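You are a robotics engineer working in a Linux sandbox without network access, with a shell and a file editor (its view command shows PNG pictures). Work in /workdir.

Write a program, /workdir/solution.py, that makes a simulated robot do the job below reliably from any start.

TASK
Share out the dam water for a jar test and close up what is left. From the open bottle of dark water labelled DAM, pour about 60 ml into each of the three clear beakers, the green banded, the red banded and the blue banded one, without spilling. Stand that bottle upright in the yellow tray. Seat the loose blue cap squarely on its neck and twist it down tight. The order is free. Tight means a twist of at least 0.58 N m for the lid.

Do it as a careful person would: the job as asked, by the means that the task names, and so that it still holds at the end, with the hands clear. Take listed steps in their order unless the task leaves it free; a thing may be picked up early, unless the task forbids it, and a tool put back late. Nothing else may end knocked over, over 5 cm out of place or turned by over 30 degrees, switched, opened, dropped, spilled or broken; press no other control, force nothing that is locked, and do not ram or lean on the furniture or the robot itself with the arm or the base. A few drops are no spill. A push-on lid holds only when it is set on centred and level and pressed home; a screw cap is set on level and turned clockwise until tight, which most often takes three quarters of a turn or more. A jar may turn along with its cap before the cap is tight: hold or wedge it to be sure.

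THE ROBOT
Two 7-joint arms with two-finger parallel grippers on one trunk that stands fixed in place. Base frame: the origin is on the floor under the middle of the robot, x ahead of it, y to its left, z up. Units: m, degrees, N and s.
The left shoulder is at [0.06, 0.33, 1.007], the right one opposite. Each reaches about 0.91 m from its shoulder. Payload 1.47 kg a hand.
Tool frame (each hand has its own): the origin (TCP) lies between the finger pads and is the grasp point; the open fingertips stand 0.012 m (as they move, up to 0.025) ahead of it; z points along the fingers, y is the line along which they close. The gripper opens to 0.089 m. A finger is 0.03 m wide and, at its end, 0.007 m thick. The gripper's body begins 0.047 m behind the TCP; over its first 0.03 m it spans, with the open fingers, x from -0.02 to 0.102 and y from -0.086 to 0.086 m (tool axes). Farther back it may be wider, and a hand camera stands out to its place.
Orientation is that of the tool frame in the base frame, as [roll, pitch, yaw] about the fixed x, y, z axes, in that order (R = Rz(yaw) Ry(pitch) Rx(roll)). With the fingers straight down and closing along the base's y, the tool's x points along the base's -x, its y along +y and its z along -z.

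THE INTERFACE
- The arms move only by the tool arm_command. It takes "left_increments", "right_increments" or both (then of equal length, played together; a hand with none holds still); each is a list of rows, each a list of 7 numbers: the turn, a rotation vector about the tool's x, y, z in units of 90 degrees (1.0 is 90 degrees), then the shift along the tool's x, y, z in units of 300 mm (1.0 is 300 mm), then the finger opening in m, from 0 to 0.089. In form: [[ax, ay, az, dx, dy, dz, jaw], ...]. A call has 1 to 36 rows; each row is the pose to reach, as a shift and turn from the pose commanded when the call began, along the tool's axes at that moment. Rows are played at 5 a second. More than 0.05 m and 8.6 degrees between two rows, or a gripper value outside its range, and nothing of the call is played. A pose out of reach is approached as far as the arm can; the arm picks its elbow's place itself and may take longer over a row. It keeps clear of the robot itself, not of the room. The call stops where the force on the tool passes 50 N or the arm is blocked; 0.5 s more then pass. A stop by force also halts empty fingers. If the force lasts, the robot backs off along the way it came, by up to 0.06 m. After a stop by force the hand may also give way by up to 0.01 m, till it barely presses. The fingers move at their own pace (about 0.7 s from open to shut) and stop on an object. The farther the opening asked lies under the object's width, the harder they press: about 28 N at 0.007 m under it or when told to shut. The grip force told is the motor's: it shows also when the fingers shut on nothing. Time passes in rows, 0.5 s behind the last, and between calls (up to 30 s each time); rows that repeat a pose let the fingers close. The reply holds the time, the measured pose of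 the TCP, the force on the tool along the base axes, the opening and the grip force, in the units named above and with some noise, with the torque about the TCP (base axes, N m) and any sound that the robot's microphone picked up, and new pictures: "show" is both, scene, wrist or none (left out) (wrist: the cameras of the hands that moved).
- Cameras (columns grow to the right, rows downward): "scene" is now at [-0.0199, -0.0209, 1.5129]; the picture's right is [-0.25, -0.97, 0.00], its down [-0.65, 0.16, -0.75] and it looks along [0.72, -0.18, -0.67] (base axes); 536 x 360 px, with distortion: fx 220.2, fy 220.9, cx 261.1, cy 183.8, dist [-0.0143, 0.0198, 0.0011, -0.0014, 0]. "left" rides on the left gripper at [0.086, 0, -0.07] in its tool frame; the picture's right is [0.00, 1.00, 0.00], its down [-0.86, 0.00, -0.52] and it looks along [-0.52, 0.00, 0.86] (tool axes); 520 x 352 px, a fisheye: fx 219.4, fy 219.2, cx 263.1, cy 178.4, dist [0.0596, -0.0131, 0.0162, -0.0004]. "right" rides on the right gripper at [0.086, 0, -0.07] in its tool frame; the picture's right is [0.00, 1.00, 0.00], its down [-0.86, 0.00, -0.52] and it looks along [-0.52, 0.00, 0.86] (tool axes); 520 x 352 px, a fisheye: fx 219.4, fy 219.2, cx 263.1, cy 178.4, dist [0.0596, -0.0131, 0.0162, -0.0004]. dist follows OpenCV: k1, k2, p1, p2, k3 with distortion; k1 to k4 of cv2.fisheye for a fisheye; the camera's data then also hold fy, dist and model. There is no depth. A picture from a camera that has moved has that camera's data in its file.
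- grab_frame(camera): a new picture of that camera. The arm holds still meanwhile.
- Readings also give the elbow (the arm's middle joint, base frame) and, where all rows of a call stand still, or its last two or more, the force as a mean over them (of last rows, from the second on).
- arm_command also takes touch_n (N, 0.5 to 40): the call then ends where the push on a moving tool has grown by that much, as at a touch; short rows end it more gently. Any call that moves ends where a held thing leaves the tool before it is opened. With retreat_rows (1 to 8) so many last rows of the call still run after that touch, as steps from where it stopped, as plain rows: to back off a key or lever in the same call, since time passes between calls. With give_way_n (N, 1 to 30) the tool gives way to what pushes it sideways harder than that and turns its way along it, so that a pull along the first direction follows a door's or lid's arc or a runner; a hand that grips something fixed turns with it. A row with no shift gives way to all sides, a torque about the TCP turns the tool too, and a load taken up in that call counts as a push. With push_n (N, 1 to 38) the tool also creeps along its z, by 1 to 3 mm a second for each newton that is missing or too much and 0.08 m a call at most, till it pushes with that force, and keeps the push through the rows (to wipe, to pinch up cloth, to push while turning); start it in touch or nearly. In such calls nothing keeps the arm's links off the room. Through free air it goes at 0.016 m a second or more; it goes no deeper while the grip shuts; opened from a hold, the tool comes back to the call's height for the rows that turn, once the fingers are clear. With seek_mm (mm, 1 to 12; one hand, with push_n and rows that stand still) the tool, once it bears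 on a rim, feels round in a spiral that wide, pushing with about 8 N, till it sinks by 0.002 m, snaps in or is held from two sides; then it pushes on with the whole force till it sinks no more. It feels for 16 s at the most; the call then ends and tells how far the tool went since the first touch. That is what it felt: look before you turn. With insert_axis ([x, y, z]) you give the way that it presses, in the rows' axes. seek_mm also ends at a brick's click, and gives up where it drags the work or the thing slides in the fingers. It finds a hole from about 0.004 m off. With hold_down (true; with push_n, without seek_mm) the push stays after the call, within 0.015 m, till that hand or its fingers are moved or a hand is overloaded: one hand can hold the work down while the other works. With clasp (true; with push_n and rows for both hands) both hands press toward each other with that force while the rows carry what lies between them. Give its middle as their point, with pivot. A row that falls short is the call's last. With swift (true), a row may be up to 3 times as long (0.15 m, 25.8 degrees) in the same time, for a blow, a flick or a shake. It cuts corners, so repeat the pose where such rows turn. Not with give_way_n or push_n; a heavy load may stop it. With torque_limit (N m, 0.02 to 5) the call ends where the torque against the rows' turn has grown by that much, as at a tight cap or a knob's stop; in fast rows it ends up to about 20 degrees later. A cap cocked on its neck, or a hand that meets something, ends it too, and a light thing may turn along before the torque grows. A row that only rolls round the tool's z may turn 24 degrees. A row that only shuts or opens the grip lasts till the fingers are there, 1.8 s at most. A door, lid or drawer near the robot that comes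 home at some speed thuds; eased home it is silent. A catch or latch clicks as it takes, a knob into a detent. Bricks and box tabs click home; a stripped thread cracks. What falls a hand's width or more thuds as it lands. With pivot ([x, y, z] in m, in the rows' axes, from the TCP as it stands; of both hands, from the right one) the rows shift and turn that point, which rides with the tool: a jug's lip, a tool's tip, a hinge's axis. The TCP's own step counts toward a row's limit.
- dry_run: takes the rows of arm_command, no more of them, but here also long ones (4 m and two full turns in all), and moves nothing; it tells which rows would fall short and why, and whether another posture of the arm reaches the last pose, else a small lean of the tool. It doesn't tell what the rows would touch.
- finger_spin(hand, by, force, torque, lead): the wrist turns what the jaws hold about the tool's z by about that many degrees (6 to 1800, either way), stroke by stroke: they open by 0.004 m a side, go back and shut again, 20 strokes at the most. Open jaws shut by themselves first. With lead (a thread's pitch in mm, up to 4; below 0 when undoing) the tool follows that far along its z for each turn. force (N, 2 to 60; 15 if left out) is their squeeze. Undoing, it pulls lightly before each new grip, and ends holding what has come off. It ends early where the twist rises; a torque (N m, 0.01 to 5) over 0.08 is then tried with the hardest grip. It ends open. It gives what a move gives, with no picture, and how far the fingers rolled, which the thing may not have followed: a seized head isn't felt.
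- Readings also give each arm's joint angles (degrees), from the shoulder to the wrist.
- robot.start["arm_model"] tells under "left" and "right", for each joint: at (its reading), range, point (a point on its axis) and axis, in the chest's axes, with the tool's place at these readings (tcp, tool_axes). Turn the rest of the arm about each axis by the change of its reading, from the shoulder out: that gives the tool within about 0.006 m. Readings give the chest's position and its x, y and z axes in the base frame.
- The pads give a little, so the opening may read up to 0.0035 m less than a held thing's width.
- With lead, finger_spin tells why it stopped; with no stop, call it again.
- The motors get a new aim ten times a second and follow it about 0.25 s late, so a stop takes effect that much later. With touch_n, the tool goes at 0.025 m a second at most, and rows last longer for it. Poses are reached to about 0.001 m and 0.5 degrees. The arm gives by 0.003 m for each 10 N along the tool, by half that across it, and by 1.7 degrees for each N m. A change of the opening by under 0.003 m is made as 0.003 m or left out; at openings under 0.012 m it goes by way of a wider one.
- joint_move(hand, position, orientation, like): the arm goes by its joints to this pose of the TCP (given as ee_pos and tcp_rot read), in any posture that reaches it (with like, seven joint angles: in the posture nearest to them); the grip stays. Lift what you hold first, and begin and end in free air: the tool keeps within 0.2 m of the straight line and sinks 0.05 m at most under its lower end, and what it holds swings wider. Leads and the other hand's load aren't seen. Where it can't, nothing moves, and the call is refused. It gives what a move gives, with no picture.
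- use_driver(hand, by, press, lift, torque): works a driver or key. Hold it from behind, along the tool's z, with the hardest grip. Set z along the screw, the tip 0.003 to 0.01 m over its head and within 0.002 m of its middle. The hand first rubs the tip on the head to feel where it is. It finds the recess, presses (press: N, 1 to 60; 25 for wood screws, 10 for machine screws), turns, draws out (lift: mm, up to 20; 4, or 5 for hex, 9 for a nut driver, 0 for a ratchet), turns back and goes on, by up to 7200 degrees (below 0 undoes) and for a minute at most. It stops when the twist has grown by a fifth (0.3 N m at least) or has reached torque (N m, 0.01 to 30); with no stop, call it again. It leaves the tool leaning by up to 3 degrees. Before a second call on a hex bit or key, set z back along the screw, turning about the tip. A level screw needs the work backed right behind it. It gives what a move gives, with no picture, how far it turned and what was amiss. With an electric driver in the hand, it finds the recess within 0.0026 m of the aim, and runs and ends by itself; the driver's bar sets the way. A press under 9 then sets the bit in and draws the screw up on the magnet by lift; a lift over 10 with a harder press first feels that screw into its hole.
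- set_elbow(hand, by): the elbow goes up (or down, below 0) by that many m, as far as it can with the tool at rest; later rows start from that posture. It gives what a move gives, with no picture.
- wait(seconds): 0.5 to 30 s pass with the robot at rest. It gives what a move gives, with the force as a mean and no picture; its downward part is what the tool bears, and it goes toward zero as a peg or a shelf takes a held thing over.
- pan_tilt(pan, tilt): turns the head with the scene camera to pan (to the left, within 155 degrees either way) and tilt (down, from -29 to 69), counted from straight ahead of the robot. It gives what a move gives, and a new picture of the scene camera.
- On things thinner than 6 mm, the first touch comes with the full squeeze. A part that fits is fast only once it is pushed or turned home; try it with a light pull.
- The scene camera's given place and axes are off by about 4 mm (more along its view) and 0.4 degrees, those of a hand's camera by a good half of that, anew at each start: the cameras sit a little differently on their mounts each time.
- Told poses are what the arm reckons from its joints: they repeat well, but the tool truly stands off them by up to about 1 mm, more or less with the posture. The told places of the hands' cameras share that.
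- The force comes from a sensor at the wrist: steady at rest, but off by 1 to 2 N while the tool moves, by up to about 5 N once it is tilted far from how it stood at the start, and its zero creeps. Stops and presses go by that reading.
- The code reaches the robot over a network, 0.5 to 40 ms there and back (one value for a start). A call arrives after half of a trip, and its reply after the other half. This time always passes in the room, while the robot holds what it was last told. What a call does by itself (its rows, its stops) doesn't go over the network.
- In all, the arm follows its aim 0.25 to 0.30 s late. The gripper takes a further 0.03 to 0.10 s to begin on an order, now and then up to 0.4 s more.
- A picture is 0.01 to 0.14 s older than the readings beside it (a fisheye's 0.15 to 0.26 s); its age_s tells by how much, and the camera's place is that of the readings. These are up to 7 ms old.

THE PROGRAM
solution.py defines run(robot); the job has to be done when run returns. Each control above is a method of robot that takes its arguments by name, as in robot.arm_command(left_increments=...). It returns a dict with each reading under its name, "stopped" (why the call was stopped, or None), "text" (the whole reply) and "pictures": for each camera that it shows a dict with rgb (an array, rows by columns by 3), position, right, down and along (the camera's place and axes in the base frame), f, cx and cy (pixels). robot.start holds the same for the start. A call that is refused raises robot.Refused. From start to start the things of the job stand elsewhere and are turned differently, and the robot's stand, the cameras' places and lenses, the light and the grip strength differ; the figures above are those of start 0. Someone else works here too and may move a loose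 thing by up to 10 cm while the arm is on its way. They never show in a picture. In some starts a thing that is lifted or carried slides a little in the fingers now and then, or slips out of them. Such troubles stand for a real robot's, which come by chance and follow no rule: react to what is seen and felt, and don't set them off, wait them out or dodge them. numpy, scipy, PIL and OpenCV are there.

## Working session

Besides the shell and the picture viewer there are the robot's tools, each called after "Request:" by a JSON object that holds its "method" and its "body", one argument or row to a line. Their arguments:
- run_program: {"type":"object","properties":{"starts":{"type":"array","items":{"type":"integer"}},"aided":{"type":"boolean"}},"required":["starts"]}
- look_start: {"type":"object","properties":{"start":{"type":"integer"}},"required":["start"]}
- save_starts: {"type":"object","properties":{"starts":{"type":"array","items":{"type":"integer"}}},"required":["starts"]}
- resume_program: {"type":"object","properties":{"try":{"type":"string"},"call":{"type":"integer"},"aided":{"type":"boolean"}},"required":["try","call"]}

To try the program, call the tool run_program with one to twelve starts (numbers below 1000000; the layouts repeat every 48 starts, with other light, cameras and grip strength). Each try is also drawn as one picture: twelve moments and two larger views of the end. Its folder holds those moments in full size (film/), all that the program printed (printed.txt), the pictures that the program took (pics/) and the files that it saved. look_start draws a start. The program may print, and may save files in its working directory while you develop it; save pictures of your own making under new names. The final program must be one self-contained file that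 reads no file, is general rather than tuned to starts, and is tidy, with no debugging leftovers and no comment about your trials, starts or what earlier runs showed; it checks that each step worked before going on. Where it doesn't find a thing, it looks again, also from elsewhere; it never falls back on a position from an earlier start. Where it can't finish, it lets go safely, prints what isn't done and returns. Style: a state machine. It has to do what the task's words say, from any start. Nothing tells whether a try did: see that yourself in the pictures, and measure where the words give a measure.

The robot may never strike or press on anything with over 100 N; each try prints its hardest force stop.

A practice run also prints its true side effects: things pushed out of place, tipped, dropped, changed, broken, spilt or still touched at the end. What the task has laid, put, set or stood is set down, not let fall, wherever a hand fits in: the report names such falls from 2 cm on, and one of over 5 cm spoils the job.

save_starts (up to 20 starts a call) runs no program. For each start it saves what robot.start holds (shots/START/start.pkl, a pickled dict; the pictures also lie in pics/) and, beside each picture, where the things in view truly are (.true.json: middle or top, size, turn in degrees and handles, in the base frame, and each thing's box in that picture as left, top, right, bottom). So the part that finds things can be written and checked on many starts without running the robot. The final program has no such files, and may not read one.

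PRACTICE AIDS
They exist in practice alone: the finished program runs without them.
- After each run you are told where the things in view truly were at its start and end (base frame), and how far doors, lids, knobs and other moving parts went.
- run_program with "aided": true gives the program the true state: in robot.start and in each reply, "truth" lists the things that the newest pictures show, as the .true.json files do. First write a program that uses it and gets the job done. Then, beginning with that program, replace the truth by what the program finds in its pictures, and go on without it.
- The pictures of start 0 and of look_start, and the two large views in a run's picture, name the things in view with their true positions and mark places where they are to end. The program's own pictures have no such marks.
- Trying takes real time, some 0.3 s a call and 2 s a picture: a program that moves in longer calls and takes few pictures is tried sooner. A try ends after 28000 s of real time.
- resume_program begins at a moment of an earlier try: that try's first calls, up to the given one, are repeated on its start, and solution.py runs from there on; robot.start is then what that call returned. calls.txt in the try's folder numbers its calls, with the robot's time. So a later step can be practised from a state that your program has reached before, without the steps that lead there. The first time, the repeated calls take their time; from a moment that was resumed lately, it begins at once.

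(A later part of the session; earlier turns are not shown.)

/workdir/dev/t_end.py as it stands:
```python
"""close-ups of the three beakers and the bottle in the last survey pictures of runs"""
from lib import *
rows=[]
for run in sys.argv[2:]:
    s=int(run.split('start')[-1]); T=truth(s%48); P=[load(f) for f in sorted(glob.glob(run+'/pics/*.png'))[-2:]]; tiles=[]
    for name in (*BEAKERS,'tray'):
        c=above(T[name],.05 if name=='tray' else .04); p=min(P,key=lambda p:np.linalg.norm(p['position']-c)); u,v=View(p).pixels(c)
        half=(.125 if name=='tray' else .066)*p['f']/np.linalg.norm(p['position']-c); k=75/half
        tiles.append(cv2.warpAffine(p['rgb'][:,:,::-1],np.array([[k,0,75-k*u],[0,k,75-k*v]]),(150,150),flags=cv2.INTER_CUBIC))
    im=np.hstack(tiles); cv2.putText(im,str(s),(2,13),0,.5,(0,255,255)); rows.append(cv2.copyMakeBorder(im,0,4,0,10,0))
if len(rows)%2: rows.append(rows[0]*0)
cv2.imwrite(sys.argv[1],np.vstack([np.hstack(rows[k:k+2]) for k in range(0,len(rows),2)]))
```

Request:
{"method": "run_program", "body": {
  "starts": [5039,5040,5041,5042,5043,5044,5045,5046,5047,5048,5049,5050]
}}

```text
start 5039: the program ran to its end; ended at 360 s after 196 calls; force stops 0; side effects: none; picture: runs/068_start5039/film.png
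truly, at the start (base frame, m): sample bottle middle [0.786, 0.189, 0.946], turned 176.0 degrees; green banded beaker middle [0.681, 0.076, 0.925], turned -100.0 degrees; red banded beaker middle [0.712, -0.198, 0.925], turned 94.0 degrees; blue banded beaker middle [0.604, -0.167, 0.925], turned 171.0 degrees; yellow fittings tray top [0.692, 0.577, 0.883], turned 84.0 degrees
truly, at the end (base frame, m): sample bottle middle [0.693, 0.58, 0.95], turned -112.0 degrees; green banded beaker middle [0.681, 0.076, 0.925], turned -100.0 degrees; red banded beaker middle [0.712, -0.198, 0.925], turned 94.0 degrees; blue banded beaker middle [0.604, -0.167, 0.925], turned 171.0 degrees; yellow fittings tray top [0.692, 0.577, 0.883], turned 84.0 degrees; lid middle [0.693, 0.58, 1.013], turned 139.0 degrees
truly, parts that move: acidity meter read button slides from 0 (shut) to 3 (open) mm: -0 at the start, -0 to -0 on the way, -0 at the end; electrode arm slides from 0 (shut) to 90 (open) mm: 0.1 at the start, 0.1 to 0.1 on the way, 0.1 at the end; turbidity meter power button slides from 0 (shut) to 3 (open) mm: -0 at the start, -0 to -0 on the way, -0 at the end; turbidity meter zero button slides from 0 (shut) to 3 (open) mm: -0 at the start, -0 to -0 on the way, -0 at the end; turbidity meter read button slides from 0 (shut) to 3 (open) mm: -0 at the start, -0 to -0 on the way, -0 at the end; ball valve handle turns from 0 (shut) to 90 (open) degrees: -0 at the start, -0 to -0 on the way, -0 at the end; pump rollers turns from 0 (shut) to 360 (open) degrees: -0 at the start, -0 to -0 on the way, -0 at the end; dosing pump dose dial turns from 0 (shut) to 120 (open) degrees: -0 at the start, -0 to -0 on the way, -0 at the end
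survey
take_bottle
pour
  the bottle has slid by 6 mm
pour
  the red beaker has 10 ml
  the red beaker has 48 ml
  the red beaker has 62 ml
pour
  the blue beaker has 42 ml
  the blue beaker has 57 ml
pour
  the green beaker has 42 ml
  the green beaker has 64 ml
pour
set_down
  the bottle has slid by 7 mm
set_down
take_cap
steady_bottle
seat_cap
  the cap has slid by 2 mm
tighten
  the cap bears a twist of 0.89 N m
leave_bottle
take_bottle
stand_in_tray
survey
Done.

start 5040: the program ran to its end; ended at 323 s after 184 calls; force stops 0; side effects: none; picture: runs/068_start5040/film.png
truly, at the start (base frame, m): sample bottle middle [0.628, -0.172, 0.946], turned 33.0 degrees; green banded beaker middle [0.624, -0.388, 0.925], turned -125.0 degrees; red banded beaker middle [0.732, -0.562, 0.925], turned -106.0 degrees; blue banded beaker middle [0.73, -0.247, 0.925], turned 15.0 degrees; yellow fittings tray top [0.69, 0.178, 0.883], turned -101.0 degrees
truly, at the end (base frame, m): sample bottle middle [0.697, 0.184, 0.95], turned 69.0 degrees; green banded beaker middle [0.624, -0.388, 0.925], turned -125.0 degrees; red banded beaker middle [0.732, -0.562, 0.925], turned -106.0 degrees; blue banded beaker middle [0.73, -0.247, 0.925], turned 15.0 degrees; yellow fittings tray top [0.69, 0.178, 0.883], turned -101.0 degrees; lid middle [0.697, 0.184, 1.013], turned 142.0 degrees; fittings tray middle [0.69, 0.178, 0.9], turned -101.0 degrees
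truly, parts that move: ball valve handle turns from 0 (shut) to 90 (open) degrees: -0 at the start, -0 to -0 on the way, -0 at the end; elbows drawer slides from 0 (shut) to 368 (open) mm: 0 at the start, 0 to 0 on the way, 0 at the end; turbidity meter read button slides from 0 (shut) to 3 (open) mm: -0 at the start, -0 to -0 on the way, -0 at the end; turbidity meter zero button slides from 0 (shut) to 3 (open) mm: -0 at the start, -0 to -0 on the way, -0 at the end; turbidity meter power button slides from 0 (shut) to 3 (open) mm: -0 at the start, -0 to -0 on the way, -0 at the end; acidity meter read button slides from 0 (shut) to 3 (open) mm: -0 at the start, -0 to -0 on the way, -0 at the end
survey
take_bottle
pour
  the red beaker has 14 ml
  the red beaker has 44 ml
  the red beaker has 61 ml
pour
  the blue beaker has 44 ml
  the blue beaker has 57 ml
pour
  the green beaker has 43 ml
  the green beaker has 59 ml
pour
set_down
take_cap
steady_bottle
seat_cap
tighten
  the cap bears a twist of 0.65 N m
leave_bottle
take_bottle
stand_in_tray
survey
Done.

start 5041: the program ran to its end; ended at 341 s after 188 calls; force stops 0; side effects: none; picture: runs/068_start5041/film.png
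truly, at the start (base frame, m): sample bottle middle [0.663, -0.169, 0.946], turned 88.0 degrees; green banded beaker middle [0.756, -0.246, 0.925], turned 14.0 degrees; red banded beaker middle [0.775, -0.414, 0.925], turned 158.0 degrees; blue banded beaker middle [0.659, -0.46, 0.925], turned -142.0 degrees; yellow fittings tray top [0.695, 0.281, 0.883], turned -98.0 degrees
truly, at the end (base frame, m): sample bottle middle [0.695, 0.274, 0.95], turned 119.0 degrees; green banded beaker middle [0.756, -0.246, 0.925], turned 14.0 degrees; red banded beaker middle [0.775, -0.414, 0.925], turned 158.0 degrees; blue banded beaker middle [0.659, -0.46, 0.925], turned -142.0 degrees; yellow fittings tray top [0.695, 0.281, 0.883], turned -97.0 degrees; lid middle [0.695, 0.274, 1.013], turned 144.0 degrees; fittings tray middle [0.695, 0.281, 0.9], turned -97.0 degrees
truly, parts that move: ball valve handle turns from 0 (shut) to 90 (open) degrees: -0 at the start, -0 to -0 on the way, -0 at the end; turbidity meter read button slides from 0 (shut) to 3 (open) mm: -0 at the start, -0 to -0 on the way, -0 at the end; pump rollers turns from 0 (shut) to 360 (open) degrees: -0 at the start, -0 to -0 on the way, -0 at the end; dosing pump dose dial turns from 0 (shut) to 120 (open) degrees: -0 at the start, -0 to -0 on the way, -0 at the end; elbows drawer slides from 0 (shut) to 368 (open) mm: 0 at the start, 0 to 0 on the way, 0 at the end; turbidity meter power button slides from 0 (shut) to 3 (open) mm: -0 at the start, -0 to -0 on the way, -0 at the end; acidity meter read button slides from 0 (shut) to 3 (open) mm: -0 at the start, -0 to -0 on the way, -0 at the end; acidity meter power button slides from 0 (shut) to 3 (open) mm: -0 at the start, -0 to -0 on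 the way, -0 at the end
survey
take_bottle
pour
  the red beaker has 11 ml
  the red beaker has 44 ml
  the red beaker has 64 ml
pour
  the blue beaker has 37 ml
  the blue beaker has 61 ml
pour
  the green beaker has 34 ml
  the green beaker has 54 ml
  the green beaker has 58 ml
pour
set_down
take_cap
steady_bottle
seat_cap
tighten
  the cap bears a twist of 0.67 N m
leave_bottle
take_bottle
stand_in_tray
survey
Done.

start 5042: the program ran to its end; ended at 346 s after 188 calls; force stops 0; side effects: none; picture: runs/068_start5042/film.png
truly, at the start (base frame, m): sample bottle middle [0.76, 0.255, 0.946], turned 2.0 degrees; green banded beaker middle [0.757, -0.057, 0.925], turned -81.0 degrees; red banded beaker middle [0.592, -0.216, 0.925], turned -60.0 degrees; blue banded beaker middle [0.711, -0.185, 0.925], turned -166.0 degrees; yellow fittings tray top [0.727, 0.557, 0.883], turned 83.0 degrees
truly, at the end (base frame, m): sample bottle middle [0.733, 0.56, 0.95], turned 50.0 degrees; green banded beaker middle [0.757, -0.057, 0.925], turned -81.0 degrees; red banded beaker middle [0.592, -0.216, 0.925], turned -60.0 degrees; blue banded beaker middle [0.711, -0.185, 0.925], turned -166.0 degrees; yellow fittings tray top [0.727, 0.557, 0.883], turned 83.0 degrees; lid middle [0.733, 0.56, 1.012], turned -1.0 degrees
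truly, parts that move: acidity meter read button slides from 0 (shut) to 3 (open) mm: -0 at the start, -0 to -0 on the way, -0 at the end; turbidity meter power button slides from 0 (shut) to 3 (open) mm: -0 at the start, -0 to -0 on the way, -0 at the end; acidity meter power button slides from 0 (shut) to 3 (open) mm: -0 at the start, -0 to -0 on the way, -0 at the end; electrode arm slides from 0 (shut) to 90 (open) mm: 0.1 at the start, 0.1 to 0.1 on the way, 0.1 at the end; ball valve handle turns from 0 (shut) to 90 (open) degrees: -0 at the start, -0 to -0 on the way, -0 at the end; turbidity meter read button slides from 0 (shut) to 3 (open) mm: -0 at the start, -0 to -0 on the way, -0 at the end; pump rollers turns from 0 (shut) to 360 (open) degrees: -0 at the start, -0 to -0 on the way, -0 at the end; turbidity meter lid turns from 0 (shut) to 100 (open) degrees: -0 at the start, -0 to -0 on the way, -0 at the end
survey
take_bottle
pour
  the blue beaker has 11 ml
  the blue beaker has 49 ml
  the blue beaker has 62 ml
pour
  the green beaker has 40 ml
  the green beaker has 62 ml
pour
  the red beaker has 39 ml
  the red beaker has 60 ml
pour
set_down
take_cap
steady_bottle
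seat_cap
tighten
  the cap bears a twist of 0.71 N m
leave_bottle
take_bottle
stand_in_tray
survey
Done.

start 5043: the program ran to its end; ended at 400 s after 220 calls; force stops 0; side effects: none; picture: runs/068_start5043/film.png
truly, at the start (base frame, m): sample bottle middle [0.837, 0.069, 0.946], turned 40.0 degrees; green banded beaker middle [0.8, -0.107, 0.925], turned 156.0 degrees; red banded beaker middle [0.689, -0.47, 0.925], turned -174.0 degrees; blue banded beaker middle [0.801, -0.303, 0.925], turned -84.0 degrees; yellow fittings tray top [0.74, 0.401, 0.883], turned -109.0 degrees
truly, at the end (base frame, m): sample bottle middle [0.742, 0.408, 0.95], turned 62.0 degrees; green banded beaker middle [0.8, -0.107, 0.925], turned 156.0 degrees; red banded beaker middle [0.689, -0.47, 0.925], turned -174.0 degrees; blue banded beaker middle [0.801, -0.303, 0.925], turned -85.0 degrees; yellow fittings tray top [0.74, 0.401, 0.883], turned -109.0 degrees; lid middle [0.742, 0.408, 1.013], turned -15.0 degrees; fittings tray middle [0.74, 0.401, 0.9], turned -109.0 degrees
truly, parts that move: turbidity meter zero button slides from 0 (shut) to 3 (open) mm: -0 at the start, -0 to -0 on the way, -0 at the end; turbidity meter power button slides from 0 (shut) to 3 (open) mm: -0 at the start, -0 to -0 on the way, -0 at the end; turbidity meter read button slides from 0 (shut) to 3 (open) mm: -0 at the start, -0 to -0 on the way, -0 at the end; acidity meter read button slides from 0 (shut) to 3 (open) mm: -0 at the start, -0 to -0 on the way, -0 at the end; ball valve handle turns from 0 (shut) to 90 (open) degrees: -0 at the start, -0 to -0 on the way, -0 at the end; pump rollers turns from 0 (shut) to 360 (open) degrees: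 -0 at the start, -0 to -0 on the way, -0 at the end; elbows drawer slides from 0 (shut) to 368 (open) mm: 0 at the start, 0 to 0 on the way, 0 at the end; dosing pump dose dial turns from 0 (shut) to 120 (open) degrees: -0 at the start, -0 to -0 on the way, -0 at the end
survey
take_bottle
  the bottle has slid by 35 mm
pour
  the bottle has slid too far and has to be gripped anew
recover
survey
take_bottle
pour
  the blue beaker has 15 ml
  the blue beaker has 43 ml
  the blue beaker has 61 ml
pour
  the red beaker has 38 ml
  the red beaker has 55 ml
  the red beaker has 61 ml
pour
  the green beaker has 42 ml
  the green beaker has 60 ml
pour
set_down
take_cap
steady_bottle
seat_cap
tighten
  the cap bears a twist of 0.78 N m
leave_bottle
take_bottle
stand_in_tray
survey
Done.

start 5044: the program ran to its end; ended at 393 s after 227 calls; force stops 0; side effects: none; picture: runs/068_start5044/film.png
truly, at the start (base frame, m): sample bottle middle [0.758, -0.115, 0.946], turned -175.0 degrees; green banded beaker middle [0.751, -0.215, 0.925], turned 65.0 degrees; red banded beaker middle [0.774, -0.378, 0.925], turned -43.0 degrees; blue banded beaker middle [0.648, -0.404, 0.925], turned 174.0 degrees; yellow fittings tray top [0.695, 0.318, 0.883], turned -55.0 degrees; lid middle [0.63, 0.019, 0.888], turned 0.0 degrees
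truly, at the end (base frame, m): sample bottle middle [0.697, 0.318, 0.95], turned -91.0 degrees; green banded beaker middle [0.751, -0.215, 0.925], turned 65.0 degrees; red banded beaker middle [0.774, -0.378, 0.925], turned -43.0 degrees; blue banded beaker middle [0.648, -0.404, 0.925], turned 174.0 degrees; yellow fittings tray top [0.695, 0.318, 0.883], turned -55.0 degrees; lid middle [0.697, 0.318, 1.013], turned -95.0 degrees; fittings tray middle [0.695, 0.318, 0.9], turned -55.0 degrees
truly, parts that move: ball valve handle turns from 0 (shut) to 90 (open) degrees: -0 at the start, -0 to -0 on the way, -0 at the end; turbidity meter zero button slides from 0 (shut) to 3 (open) mm: -0 at the start, -0 to -0 on the way, -0 at the end; turbidity meter read button slides from 0 (shut) to 3 (open) mm: -0 at the start, -0 to -0 on the way, -0 at the end; pump rollers turns from 0 (shut) to 360 (open) degrees: -0 at the start, -0 to -0 on the way, -0 at the end; dosing pump dose dial turns from 0 (shut) to 120 (open) degrees: -0 at the start, -0 to -0 on the way, -0 at the end; elbows drawer slides from 0 (shut) to 368 (open) mm: 0 at the start, 0 to 0 on the way, 0 at the end; turbidity meter power button slides from 0 (shut) to 3 (open) mm: -0 at the start, -0 to -0 on the way, -0 at the end; acidity meter read button slides from 0 (shut) to 3 (open) mm: -0 at the start, -0 to -0 on the way, -0 at the end
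survey
take_bottle
pour
  the red beaker has 13 ml
  the red beaker has 47 ml
  the red beaker has 63 ml
  the bottle has slid by 7 mm
pour
  the bottle has slid by 7 mm
pour
  the bottle has slid too far and has to be gripped anew
recover
  the bottle has slid by 7 mm
recover
survey
take_bottle
pour
  the green beaker has 35 ml
  the green beaker has 57 ml
pour
  the blue beaker has 34 ml
  the blue beaker has 51 ml
  the blue beaker has 58 ml
pour
set_down
take_cap
steady_bottle
seat_cap
  the cap has slid by 3 mm
tighten
  the cap bears a twist of 0.69 N m
leave_bottle
take_bottle
stand_in_tray
survey
Done.

start 5045: the program ran to its end; ended at 366 s after 206 calls; force stops 0; side effects: none; picture: runs/068_start5045/film.png
truly, at the start (base frame, m): sample bottle middle [0.698, 0.397, 0.946], turned 48.0 degrees; green banded beaker middle [0.693, -0.032, 0.925], turned -85.0 degrees; red banded beaker middle [0.725, -0.182, 0.925], turned -165.0 degrees; blue banded beaker middle [0.612, 0.123, 0.925], turned 17.0 degrees; yellow fittings tray top [0.675, 0.624, 0.883], turned -97.0 degrees
truly, at the end (base frame, m): sample bottle middle [0.667, 0.63, 0.95], turned 71.0 degrees; green banded beaker middle [0.693, -0.032, 0.925], turned -85.0 degrees; red banded beaker middle [0.725, -0.182, 0.925], turned -165.0 degrees; blue banded beaker middle [0.612, 0.123, 0.925], turned 17.0 degrees; yellow fittings tray top [0.675, 0.624, 0.883], turned -97.0 degrees; lid middle [0.667, 0.63, 1.013], turned 122.0 degrees
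truly, parts that move: vials drawer slides from 0 (shut) to 368 (open) mm: 0 at the start, 0 to 0 on the way, 0 at the end; acidity meter read button slides from 0 (shut) to 3 (open) mm: -0 at the start, -0 to -0 on the way, -0 at the end; acidity meter power button slides from 0 (shut) to 3 (open) mm: -0 at the start, -0 to -0 on the way, -0 at the end; ball valve handle turns from 0 (shut) to 90 (open) degrees: -0 at the start, -0 to -0 on the way, -0 at the end; pump rollers turns from 0 (shut) to 360 (open) degrees: -0 at the start, -0 to -0 on the way, -0 at the end; elbows drawer slides from 0 (shut) to 368 (open) mm: 0 at the start, 0 to 0 on the way, 0 at the end; dosing pump dose dial turns from 0 (shut) to 120 (open) degrees: -0 at the start, -0 to -0 on the way, -0 at the end; turbidity meter read button slides from 0 (shut) to 3 (open) mm: -0 at the start, -0 to -0 on the way, -0 at the end
survey
take_bottle
pour
  the red beaker has 12 ml
  the red beaker has 49 ml
  the red beaker has 59 ml
pour
  the blue beaker has 41 ml
  the blue beaker has 62 ml
pour
  the green beaker has 36 ml
  the green beaker has 59 ml
pour
set_down
take_cap
steady_bottle
seat_cap
  the cap has slid by 2 mm
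tighten
  the cap bears a twist of 0.65 N m
leave_bottle
take_bottle
  the bottle has slid by 27 mm
stand_in_tray
set_down
take_bottle
stand_in_tray
survey
Done.

start 5046: the program ran to its end; ended at 393 s after 217 calls; force stops 0; side effects: none; picture: runs/068_start5046/film.png
truly, at the start (base frame, m): sample bottle middle [0.827, 0.062, 0.946], turned -41.0 degrees; green banded beaker middle [0.837, -0.169, 0.925], turned -129.0 degrees; red banded beaker middle [0.763, -0.293, 0.925], turned -154.0 degrees; blue banded beaker middle [0.72, 0.005, 0.925], turned -180.0 degrees; yellow fittings tray top [0.709, 0.27, 0.883], turned 0.0 degrees; lid middle [0.629, 0.07, 0.888], turned 0.0 degrees
truly, at the end (base frame, m): sample bottle middle [0.718, 0.273, 0.95], turned -5.0 degrees; green banded beaker middle [0.837, -0.169, 0.925], turned -129.0 degrees; red banded beaker middle [0.763, -0.293, 0.925], turned -154.0 degrees; blue banded beaker middle [0.72, 0.005, 0.925], turned -180.0 degrees; yellow fittings tray top [0.709, 0.27, 0.883], turned 0.0 degrees; lid middle [0.718, 0.273, 1.013], turned -132.0 degrees; fittings tray middle [0.709, 0.27, 0.9], turned 0.0 degrees
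truly, parts that move: electrode arm slides from 0 (shut) to 90 (open) mm: 0.1 at the start, 0.1 to 0.1 on the way, 0.1 at the end; acidity meter read button slides from 0 (shut) to 3 (open) mm: -0 at the start, -0 to -0 on the way, -0 at the end; turbidity meter power button slides from 0 (shut) to 3 (open) mm: -0 at the start, -0 to -0 on the way, -0 at the end; turbidity meter zero button slides from 0 (shut) to 3 (open) mm: -0 at the start, -0 to -0 on the way, -0 at the end; ball valve handle turns from 0 (shut) to 90 (open) degrees: -0 at the start, -0 to -0 on the way, -0 at the end; elbows drawer slides from 0 (shut) to 368 (open) mm: 0 at the start, 0 to 0 on the way, 0 at the end; pump rollers turns from 0 (shut) to 360 (open) degrees: -0 at the start, -0 to -0 on the way, -0 at the end; turbidity meter read button slides from 0 (shut) to 3 (open) mm: -0 at the start, -0 to -0 on the way, -0 at the end
survey
take_bottle
pour
  the blue beaker has 19 ml
  the blue beaker has 40 ml
  the blue beaker has 58 ml
pour
set_down
take_bottle
pour
  the red beaker has 39 ml
  the red beaker has 58 ml
pour
  the green beaker has 36 ml
  the green beaker has 54 ml
  the green beaker has 56 ml
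  the green beaker has 61 ml
pour
set_down
  the bottle has slid by 3 mm
set_down
take_cap
steady_bottle
seat_cap
tighten
  the cap bears a twist of 0.69 N m
leave_bottle
take_bottle
stand_in_tray
survey
Done.

start 5047: the program ran to its end; ended at 327 s after 183 calls; force stops 0; side effects: none; picture: runs/068_start5047/film.png
truly, at the start (base frame, m): sample bottle middle [0.761, -0.002, 0.946], turned -160.0 degrees; green banded beaker middle [0.843, -0.126, 0.925], turned 109.0 degrees; red banded beaker middle [0.759, -0.346, 0.925], turned -114.0 degrees; blue banded beaker middle [0.71, -0.204, 0.925], turned -39.0 degrees; yellow fittings tray top [0.739, 0.249, 0.883], turned -2.0 degrees
truly, at the end (base frame, m): sample bottle middle [0.748, 0.248, 0.95], turned -82.0 degrees; green banded beaker middle [0.843, -0.126, 0.925], turned 109.0 degrees; red banded beaker middle [0.759, -0.346, 0.925], turned -114.0 degrees; blue banded beaker middle [0.71, -0.204, 0.925], turned -39.0 degrees; yellow fittings tray top [0.739, 0.249, 0.883], turned -2.0 degrees; lid middle [0.748, 0.248, 1.013], turned -157.0 degrees; fittings tray middle [0.739, 0.249, 0.9], turned -2.0 degrees
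truly, parts that move: ball valve handle turns from 0 (shut) to 90 (open) degrees: -0 at the start, -0 to -0 on the way, -0 at the end; turbidity meter zero button slides from 0 (shut) to 3 (open) mm: -0 at the start, -0 to -0 on the way, -0 at the end; turbidity meter read button slides from 0 (shut) to 3 (open) mm: -0 at the start, -0 to -0 on the way, -0 at the end; elbows drawer slides from 0 (shut) to 368 (open) mm: 0 at the start, 0 to 0 on the way, 0 at the end; turbidity meter power button slides from 0 (shut) to 3 (open) mm: -0 at the start, -0 to -0 on the way, -0 at the end; acidity meter read button slides from 0 (shut) to 3 (open) mm: -0 at the start, -0 to -0 on the way, -0 at the end
survey
take_bottle
pour
  the red beaker has 12 ml
  the red beaker has 49 ml
  the red beaker has 57 ml
pour
  the green beaker has 44 ml
  the green beaker has 57 ml
pour
  the blue beaker has 38 ml
  the blue beaker has 63 ml
pour
set_down
take_cap
steady_bottle
seat_cap
tighten
  the cap bears a twist of 0.71 N m
leave_bottle
take_bottle
stand_in_tray
survey
Done.

start 5048: the program ran to its end; ended at 337 s after 188 calls; force stops 0; side effects: none; picture: runs/068_start5048/film.png
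truly, at the start (base frame, m): sample bottle middle [0.747, 0.117, 0.946], turned 14.0 degrees; green banded beaker middle [0.75, -0.101, 0.925], turned -119.0 degrees; red banded beaker middle [0.624, -0.328, 0.925], turned 146.0 degrees; blue banded beaker middle [0.629, -0.057, 0.925], turned 21.0 degrees; yellow fittings tray top [0.693, 0.38, 0.883], turned 81.0 degrees
truly, at the end (base frame, m): sample bottle middle [0.702, 0.384, 0.95], turned 65.0 degrees; green banded beaker middle [0.75, -0.101, 0.925], turned -119.0 degrees; red banded beaker middle [0.624, -0.328, 0.925], turned 146.0 degrees; blue banded beaker middle [0.629, -0.057, 0.925], turned 21.0 degrees; yellow fittings tray top [0.693, 0.38, 0.883], turned 81.0 degrees; lid middle [0.702, 0.384, 1.013], turned -68.0 degrees; fittings tray middle [0.693, 0.38, 0.9], turned 81.0 degrees
truly, parts that move: turbidity meter read button slides from 0 (shut) to 3 (open) mm: -0 at the start, -0 to -0 on the way, -0 at the end; turbidity meter power button slides from 0 (shut) to 3 (open) mm: -0 at the start, -0 to -0 on the way, -0 at the end; turbidity meter zero button slides from 0 (shut) to 3 (open) mm: -0 at the start, -0 to -0 on the way, -0 at the end; ball valve handle turns from 0 (shut) to 90 (open) degrees: -0 at the start, -0 to -0 on the way, -0 at the end; elbows drawer slides from 0 (shut) to 368 (open) mm: 0 at the start, 0 to 0 on the way, 0 at the end; acidity meter read button slides from 0 (shut) to 3 (open) mm: -0 at the start, -0 to -0 on the way, -0 at the end; acidity meter power button slides from 0 (shut) to 3 (open) mm: -0 at the start, -0 to -0 on the way, -0 at the end; vials drawer slides from 0 (shut) to 368 (open) mm: 0 at the start, 0 to 0 on the way, 0 at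 the end
survey
take_bottle
pour
  the red beaker has 13 ml
  the red beaker has 45 ml
  the red beaker has 59 ml
pour
  the green beaker has 46 ml
  the green beaker has 62 ml
pour
  the blue beaker has 35 ml
  the blue beaker has 55 ml
  the blue beaker has 60 ml
pour
set_down
take_cap
steady_bottle
seat_cap
tighten
  the cap bears a twist of 0.67 N m
leave_bottle
take_bottle
stand_in_tray
survey
Done.

start 5049: the program ran to its end; ended at 334 s after 189 calls; force stops 0; side effects: none; picture: runs/068_start5049/film.png
truly, at the start (base frame, m): sample bottle middle [0.793, -0.161, 0.946], turned 112.0 degrees; green banded beaker middle [0.669, -0.322, 0.925], turned -176.0 degrees; red banded beaker middle [0.717, -0.511, 0.925], turned 93.0 degrees; blue banded beaker middle [0.816, -0.363, 0.925], turned -60.0 degrees; yellow fittings tray top [0.743, 0.123, 0.883], turned 137.0 degrees
truly, at the end (base frame, m): sample bottle middle [0.753, 0.122, 0.95], turned 140.0 degrees; green banded beaker middle [0.669, -0.322, 0.925], turned -176.0 degrees; red banded beaker middle [0.717, -0.511, 0.925], turned 93.0 degrees; blue banded beaker middle [0.816, -0.363, 0.925], turned -60.0 degrees; yellow fittings tray top [0.743, 0.123, 0.883], turned 137.0 degrees; lid middle [0.753, 0.122, 1.013], turned 113.0 degrees; fittings tray middle [0.743, 0.123, 0.9], turned 137.0 degrees
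truly, parts that move: ball valve handle turns from 0 (shut) to 90 (open) degrees: -0 at the start, -0 to -0 on the way, -0 at the end; turbidity meter zero button slides from 0 (shut) to 3 (open) mm: -0 at the start, -0 to -0 on the way, -0 at the end; turbidity meter read button slides from 0 (shut) to 3 (open) mm: -0 at the start, -0 to -0 on the way, -0 at the end; elbows drawer slides from 0 (shut) to 368 (open) mm: 0 at the start, 0 to 0 on the way, 0 at the end; pump rollers turns from 0 (shut) to 360 (open) degrees: -0 at the start, -0 to -0 on the way, -0 at the end; dosing pump dose dial turns from 0 (shut) to 120 (open) degrees: -0 at the start, -0 to -0 on the way, -0 at the end; turbidity meter power button slides from 0 (shut) to 3 (open) mm: -0 at the start, -0 to -0 on the way, -0 at the end; acidity meter read button slides from 0 (shut) to 3 (open) mm: -0 at the start, -0 to -0 on the way, -0 at the end
survey
take_bottle
pour
  the red beaker has 11 ml
  the red beaker has 47 ml
  the red beaker has 55 ml
  the red beaker has 61 ml
pour
  the blue beaker has 41 ml
  the blue beaker has 65 ml
pour
  the green beaker has 41 ml
  the green beaker has 61 ml
pour
set_down
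take_cap
steady_bottle
seat_cap
tighten
  the cap bears a twist of 0.67 N m
leave_bottle
take_bottle
stand_in_tray
survey
Done.

start 5050: the program ran to its end; ended at 331 s after 186 calls; force stops 0; side effects: none; picture: runs/068_start5050/film.png
truly, at the start (base frame, m): sample bottle middle [0.801, -0.105, 0.946], turned -104.0 degrees; green banded beaker middle [0.842, -0.35, 0.925], turned -108.0 degrees; red banded beaker middle [0.796, -0.465, 0.925], turned -158.0 degrees; blue banded beaker middle [0.662, -0.304, 0.925], turned -150.0 degrees; yellow fittings tray top [0.74, 0.288, 0.883], turned 137.0 degrees
truly, at the end (base frame, m): sample bottle middle [0.737, 0.285, 0.95], turned -68.0 degrees; green banded beaker middle [0.842, -0.35, 0.925], turned -108.0 degrees; red banded beaker middle [0.796, -0.465, 0.925], turned -158.0 degrees; blue banded beaker middle [0.662, -0.304, 0.925], turned -150.0 degrees; yellow fittings tray top [0.74, 0.288, 0.883], turned 137.0 degrees; lid middle [0.737, 0.285, 1.013], turned 178.0 degrees; fittings tray middle [0.74, 0.288, 0.9], turned 137.0 degrees
truly, parts that move: ball valve handle turns from 0 (shut) to 90 (open) degrees: -0 at the start, -0 to -0 on the way, -0 at the end; turbidity meter read button slides from 0 (shut) to 3 (open) mm: -0 at the start, -0 to -0 on the way, -0 at the end; turbidity meter zero button slides from 0 (shut) to 3 (open) mm: -0 at the start, -0 to -0 on the way, -0 at the end; elbows drawer slides from 0 (shut) to 368 (open) mm: 0 at the start, 0 to 0 on the way, 0 at the end; pump rollers turns from 0 (shut) to 360 (open) degrees: -0 at the start, -0 to -0 on the way, -0 at the end; dosing pump dose dial turns from 0 (shut) to 120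 (open) degrees: -0 at the start, -0 to -0 on the way, -0 at the end; acidity meter read button slides from 0 (shut) to 3 (open) mm: -0 at the start, -0 to -0 on the way, -0 at the end; turbidity meter power button slides from 0 (shut) to 3 (open) mm: -0 at the start, -0 to -0 on the way, -0 at the end
survey
take_bottle
pour
  the red beaker has 14 ml
  the red beaker has 50 ml
  the red beaker has 66 ml
pour
  the green beaker has 39 ml
  the green beaker has 59 ml
pour
  the blue beaker has 38 ml
  the blue beaker has 60 ml
pour
set_down
  the bottle has slid by 2 mm
set_down
take_cap
steady_bottle
seat_cap
tighten
  the cap bears a twist of 0.70 N m
leave_bottle
take_bottle
stand_in_tray
  the bottle has slid by 2 mm
stand_in_tray
survey
Done.
```

```bash
cd /workdir/dev; python3 t_end.py /tmp/end.png ../runs/068_start*
```

```text
(no output)
```

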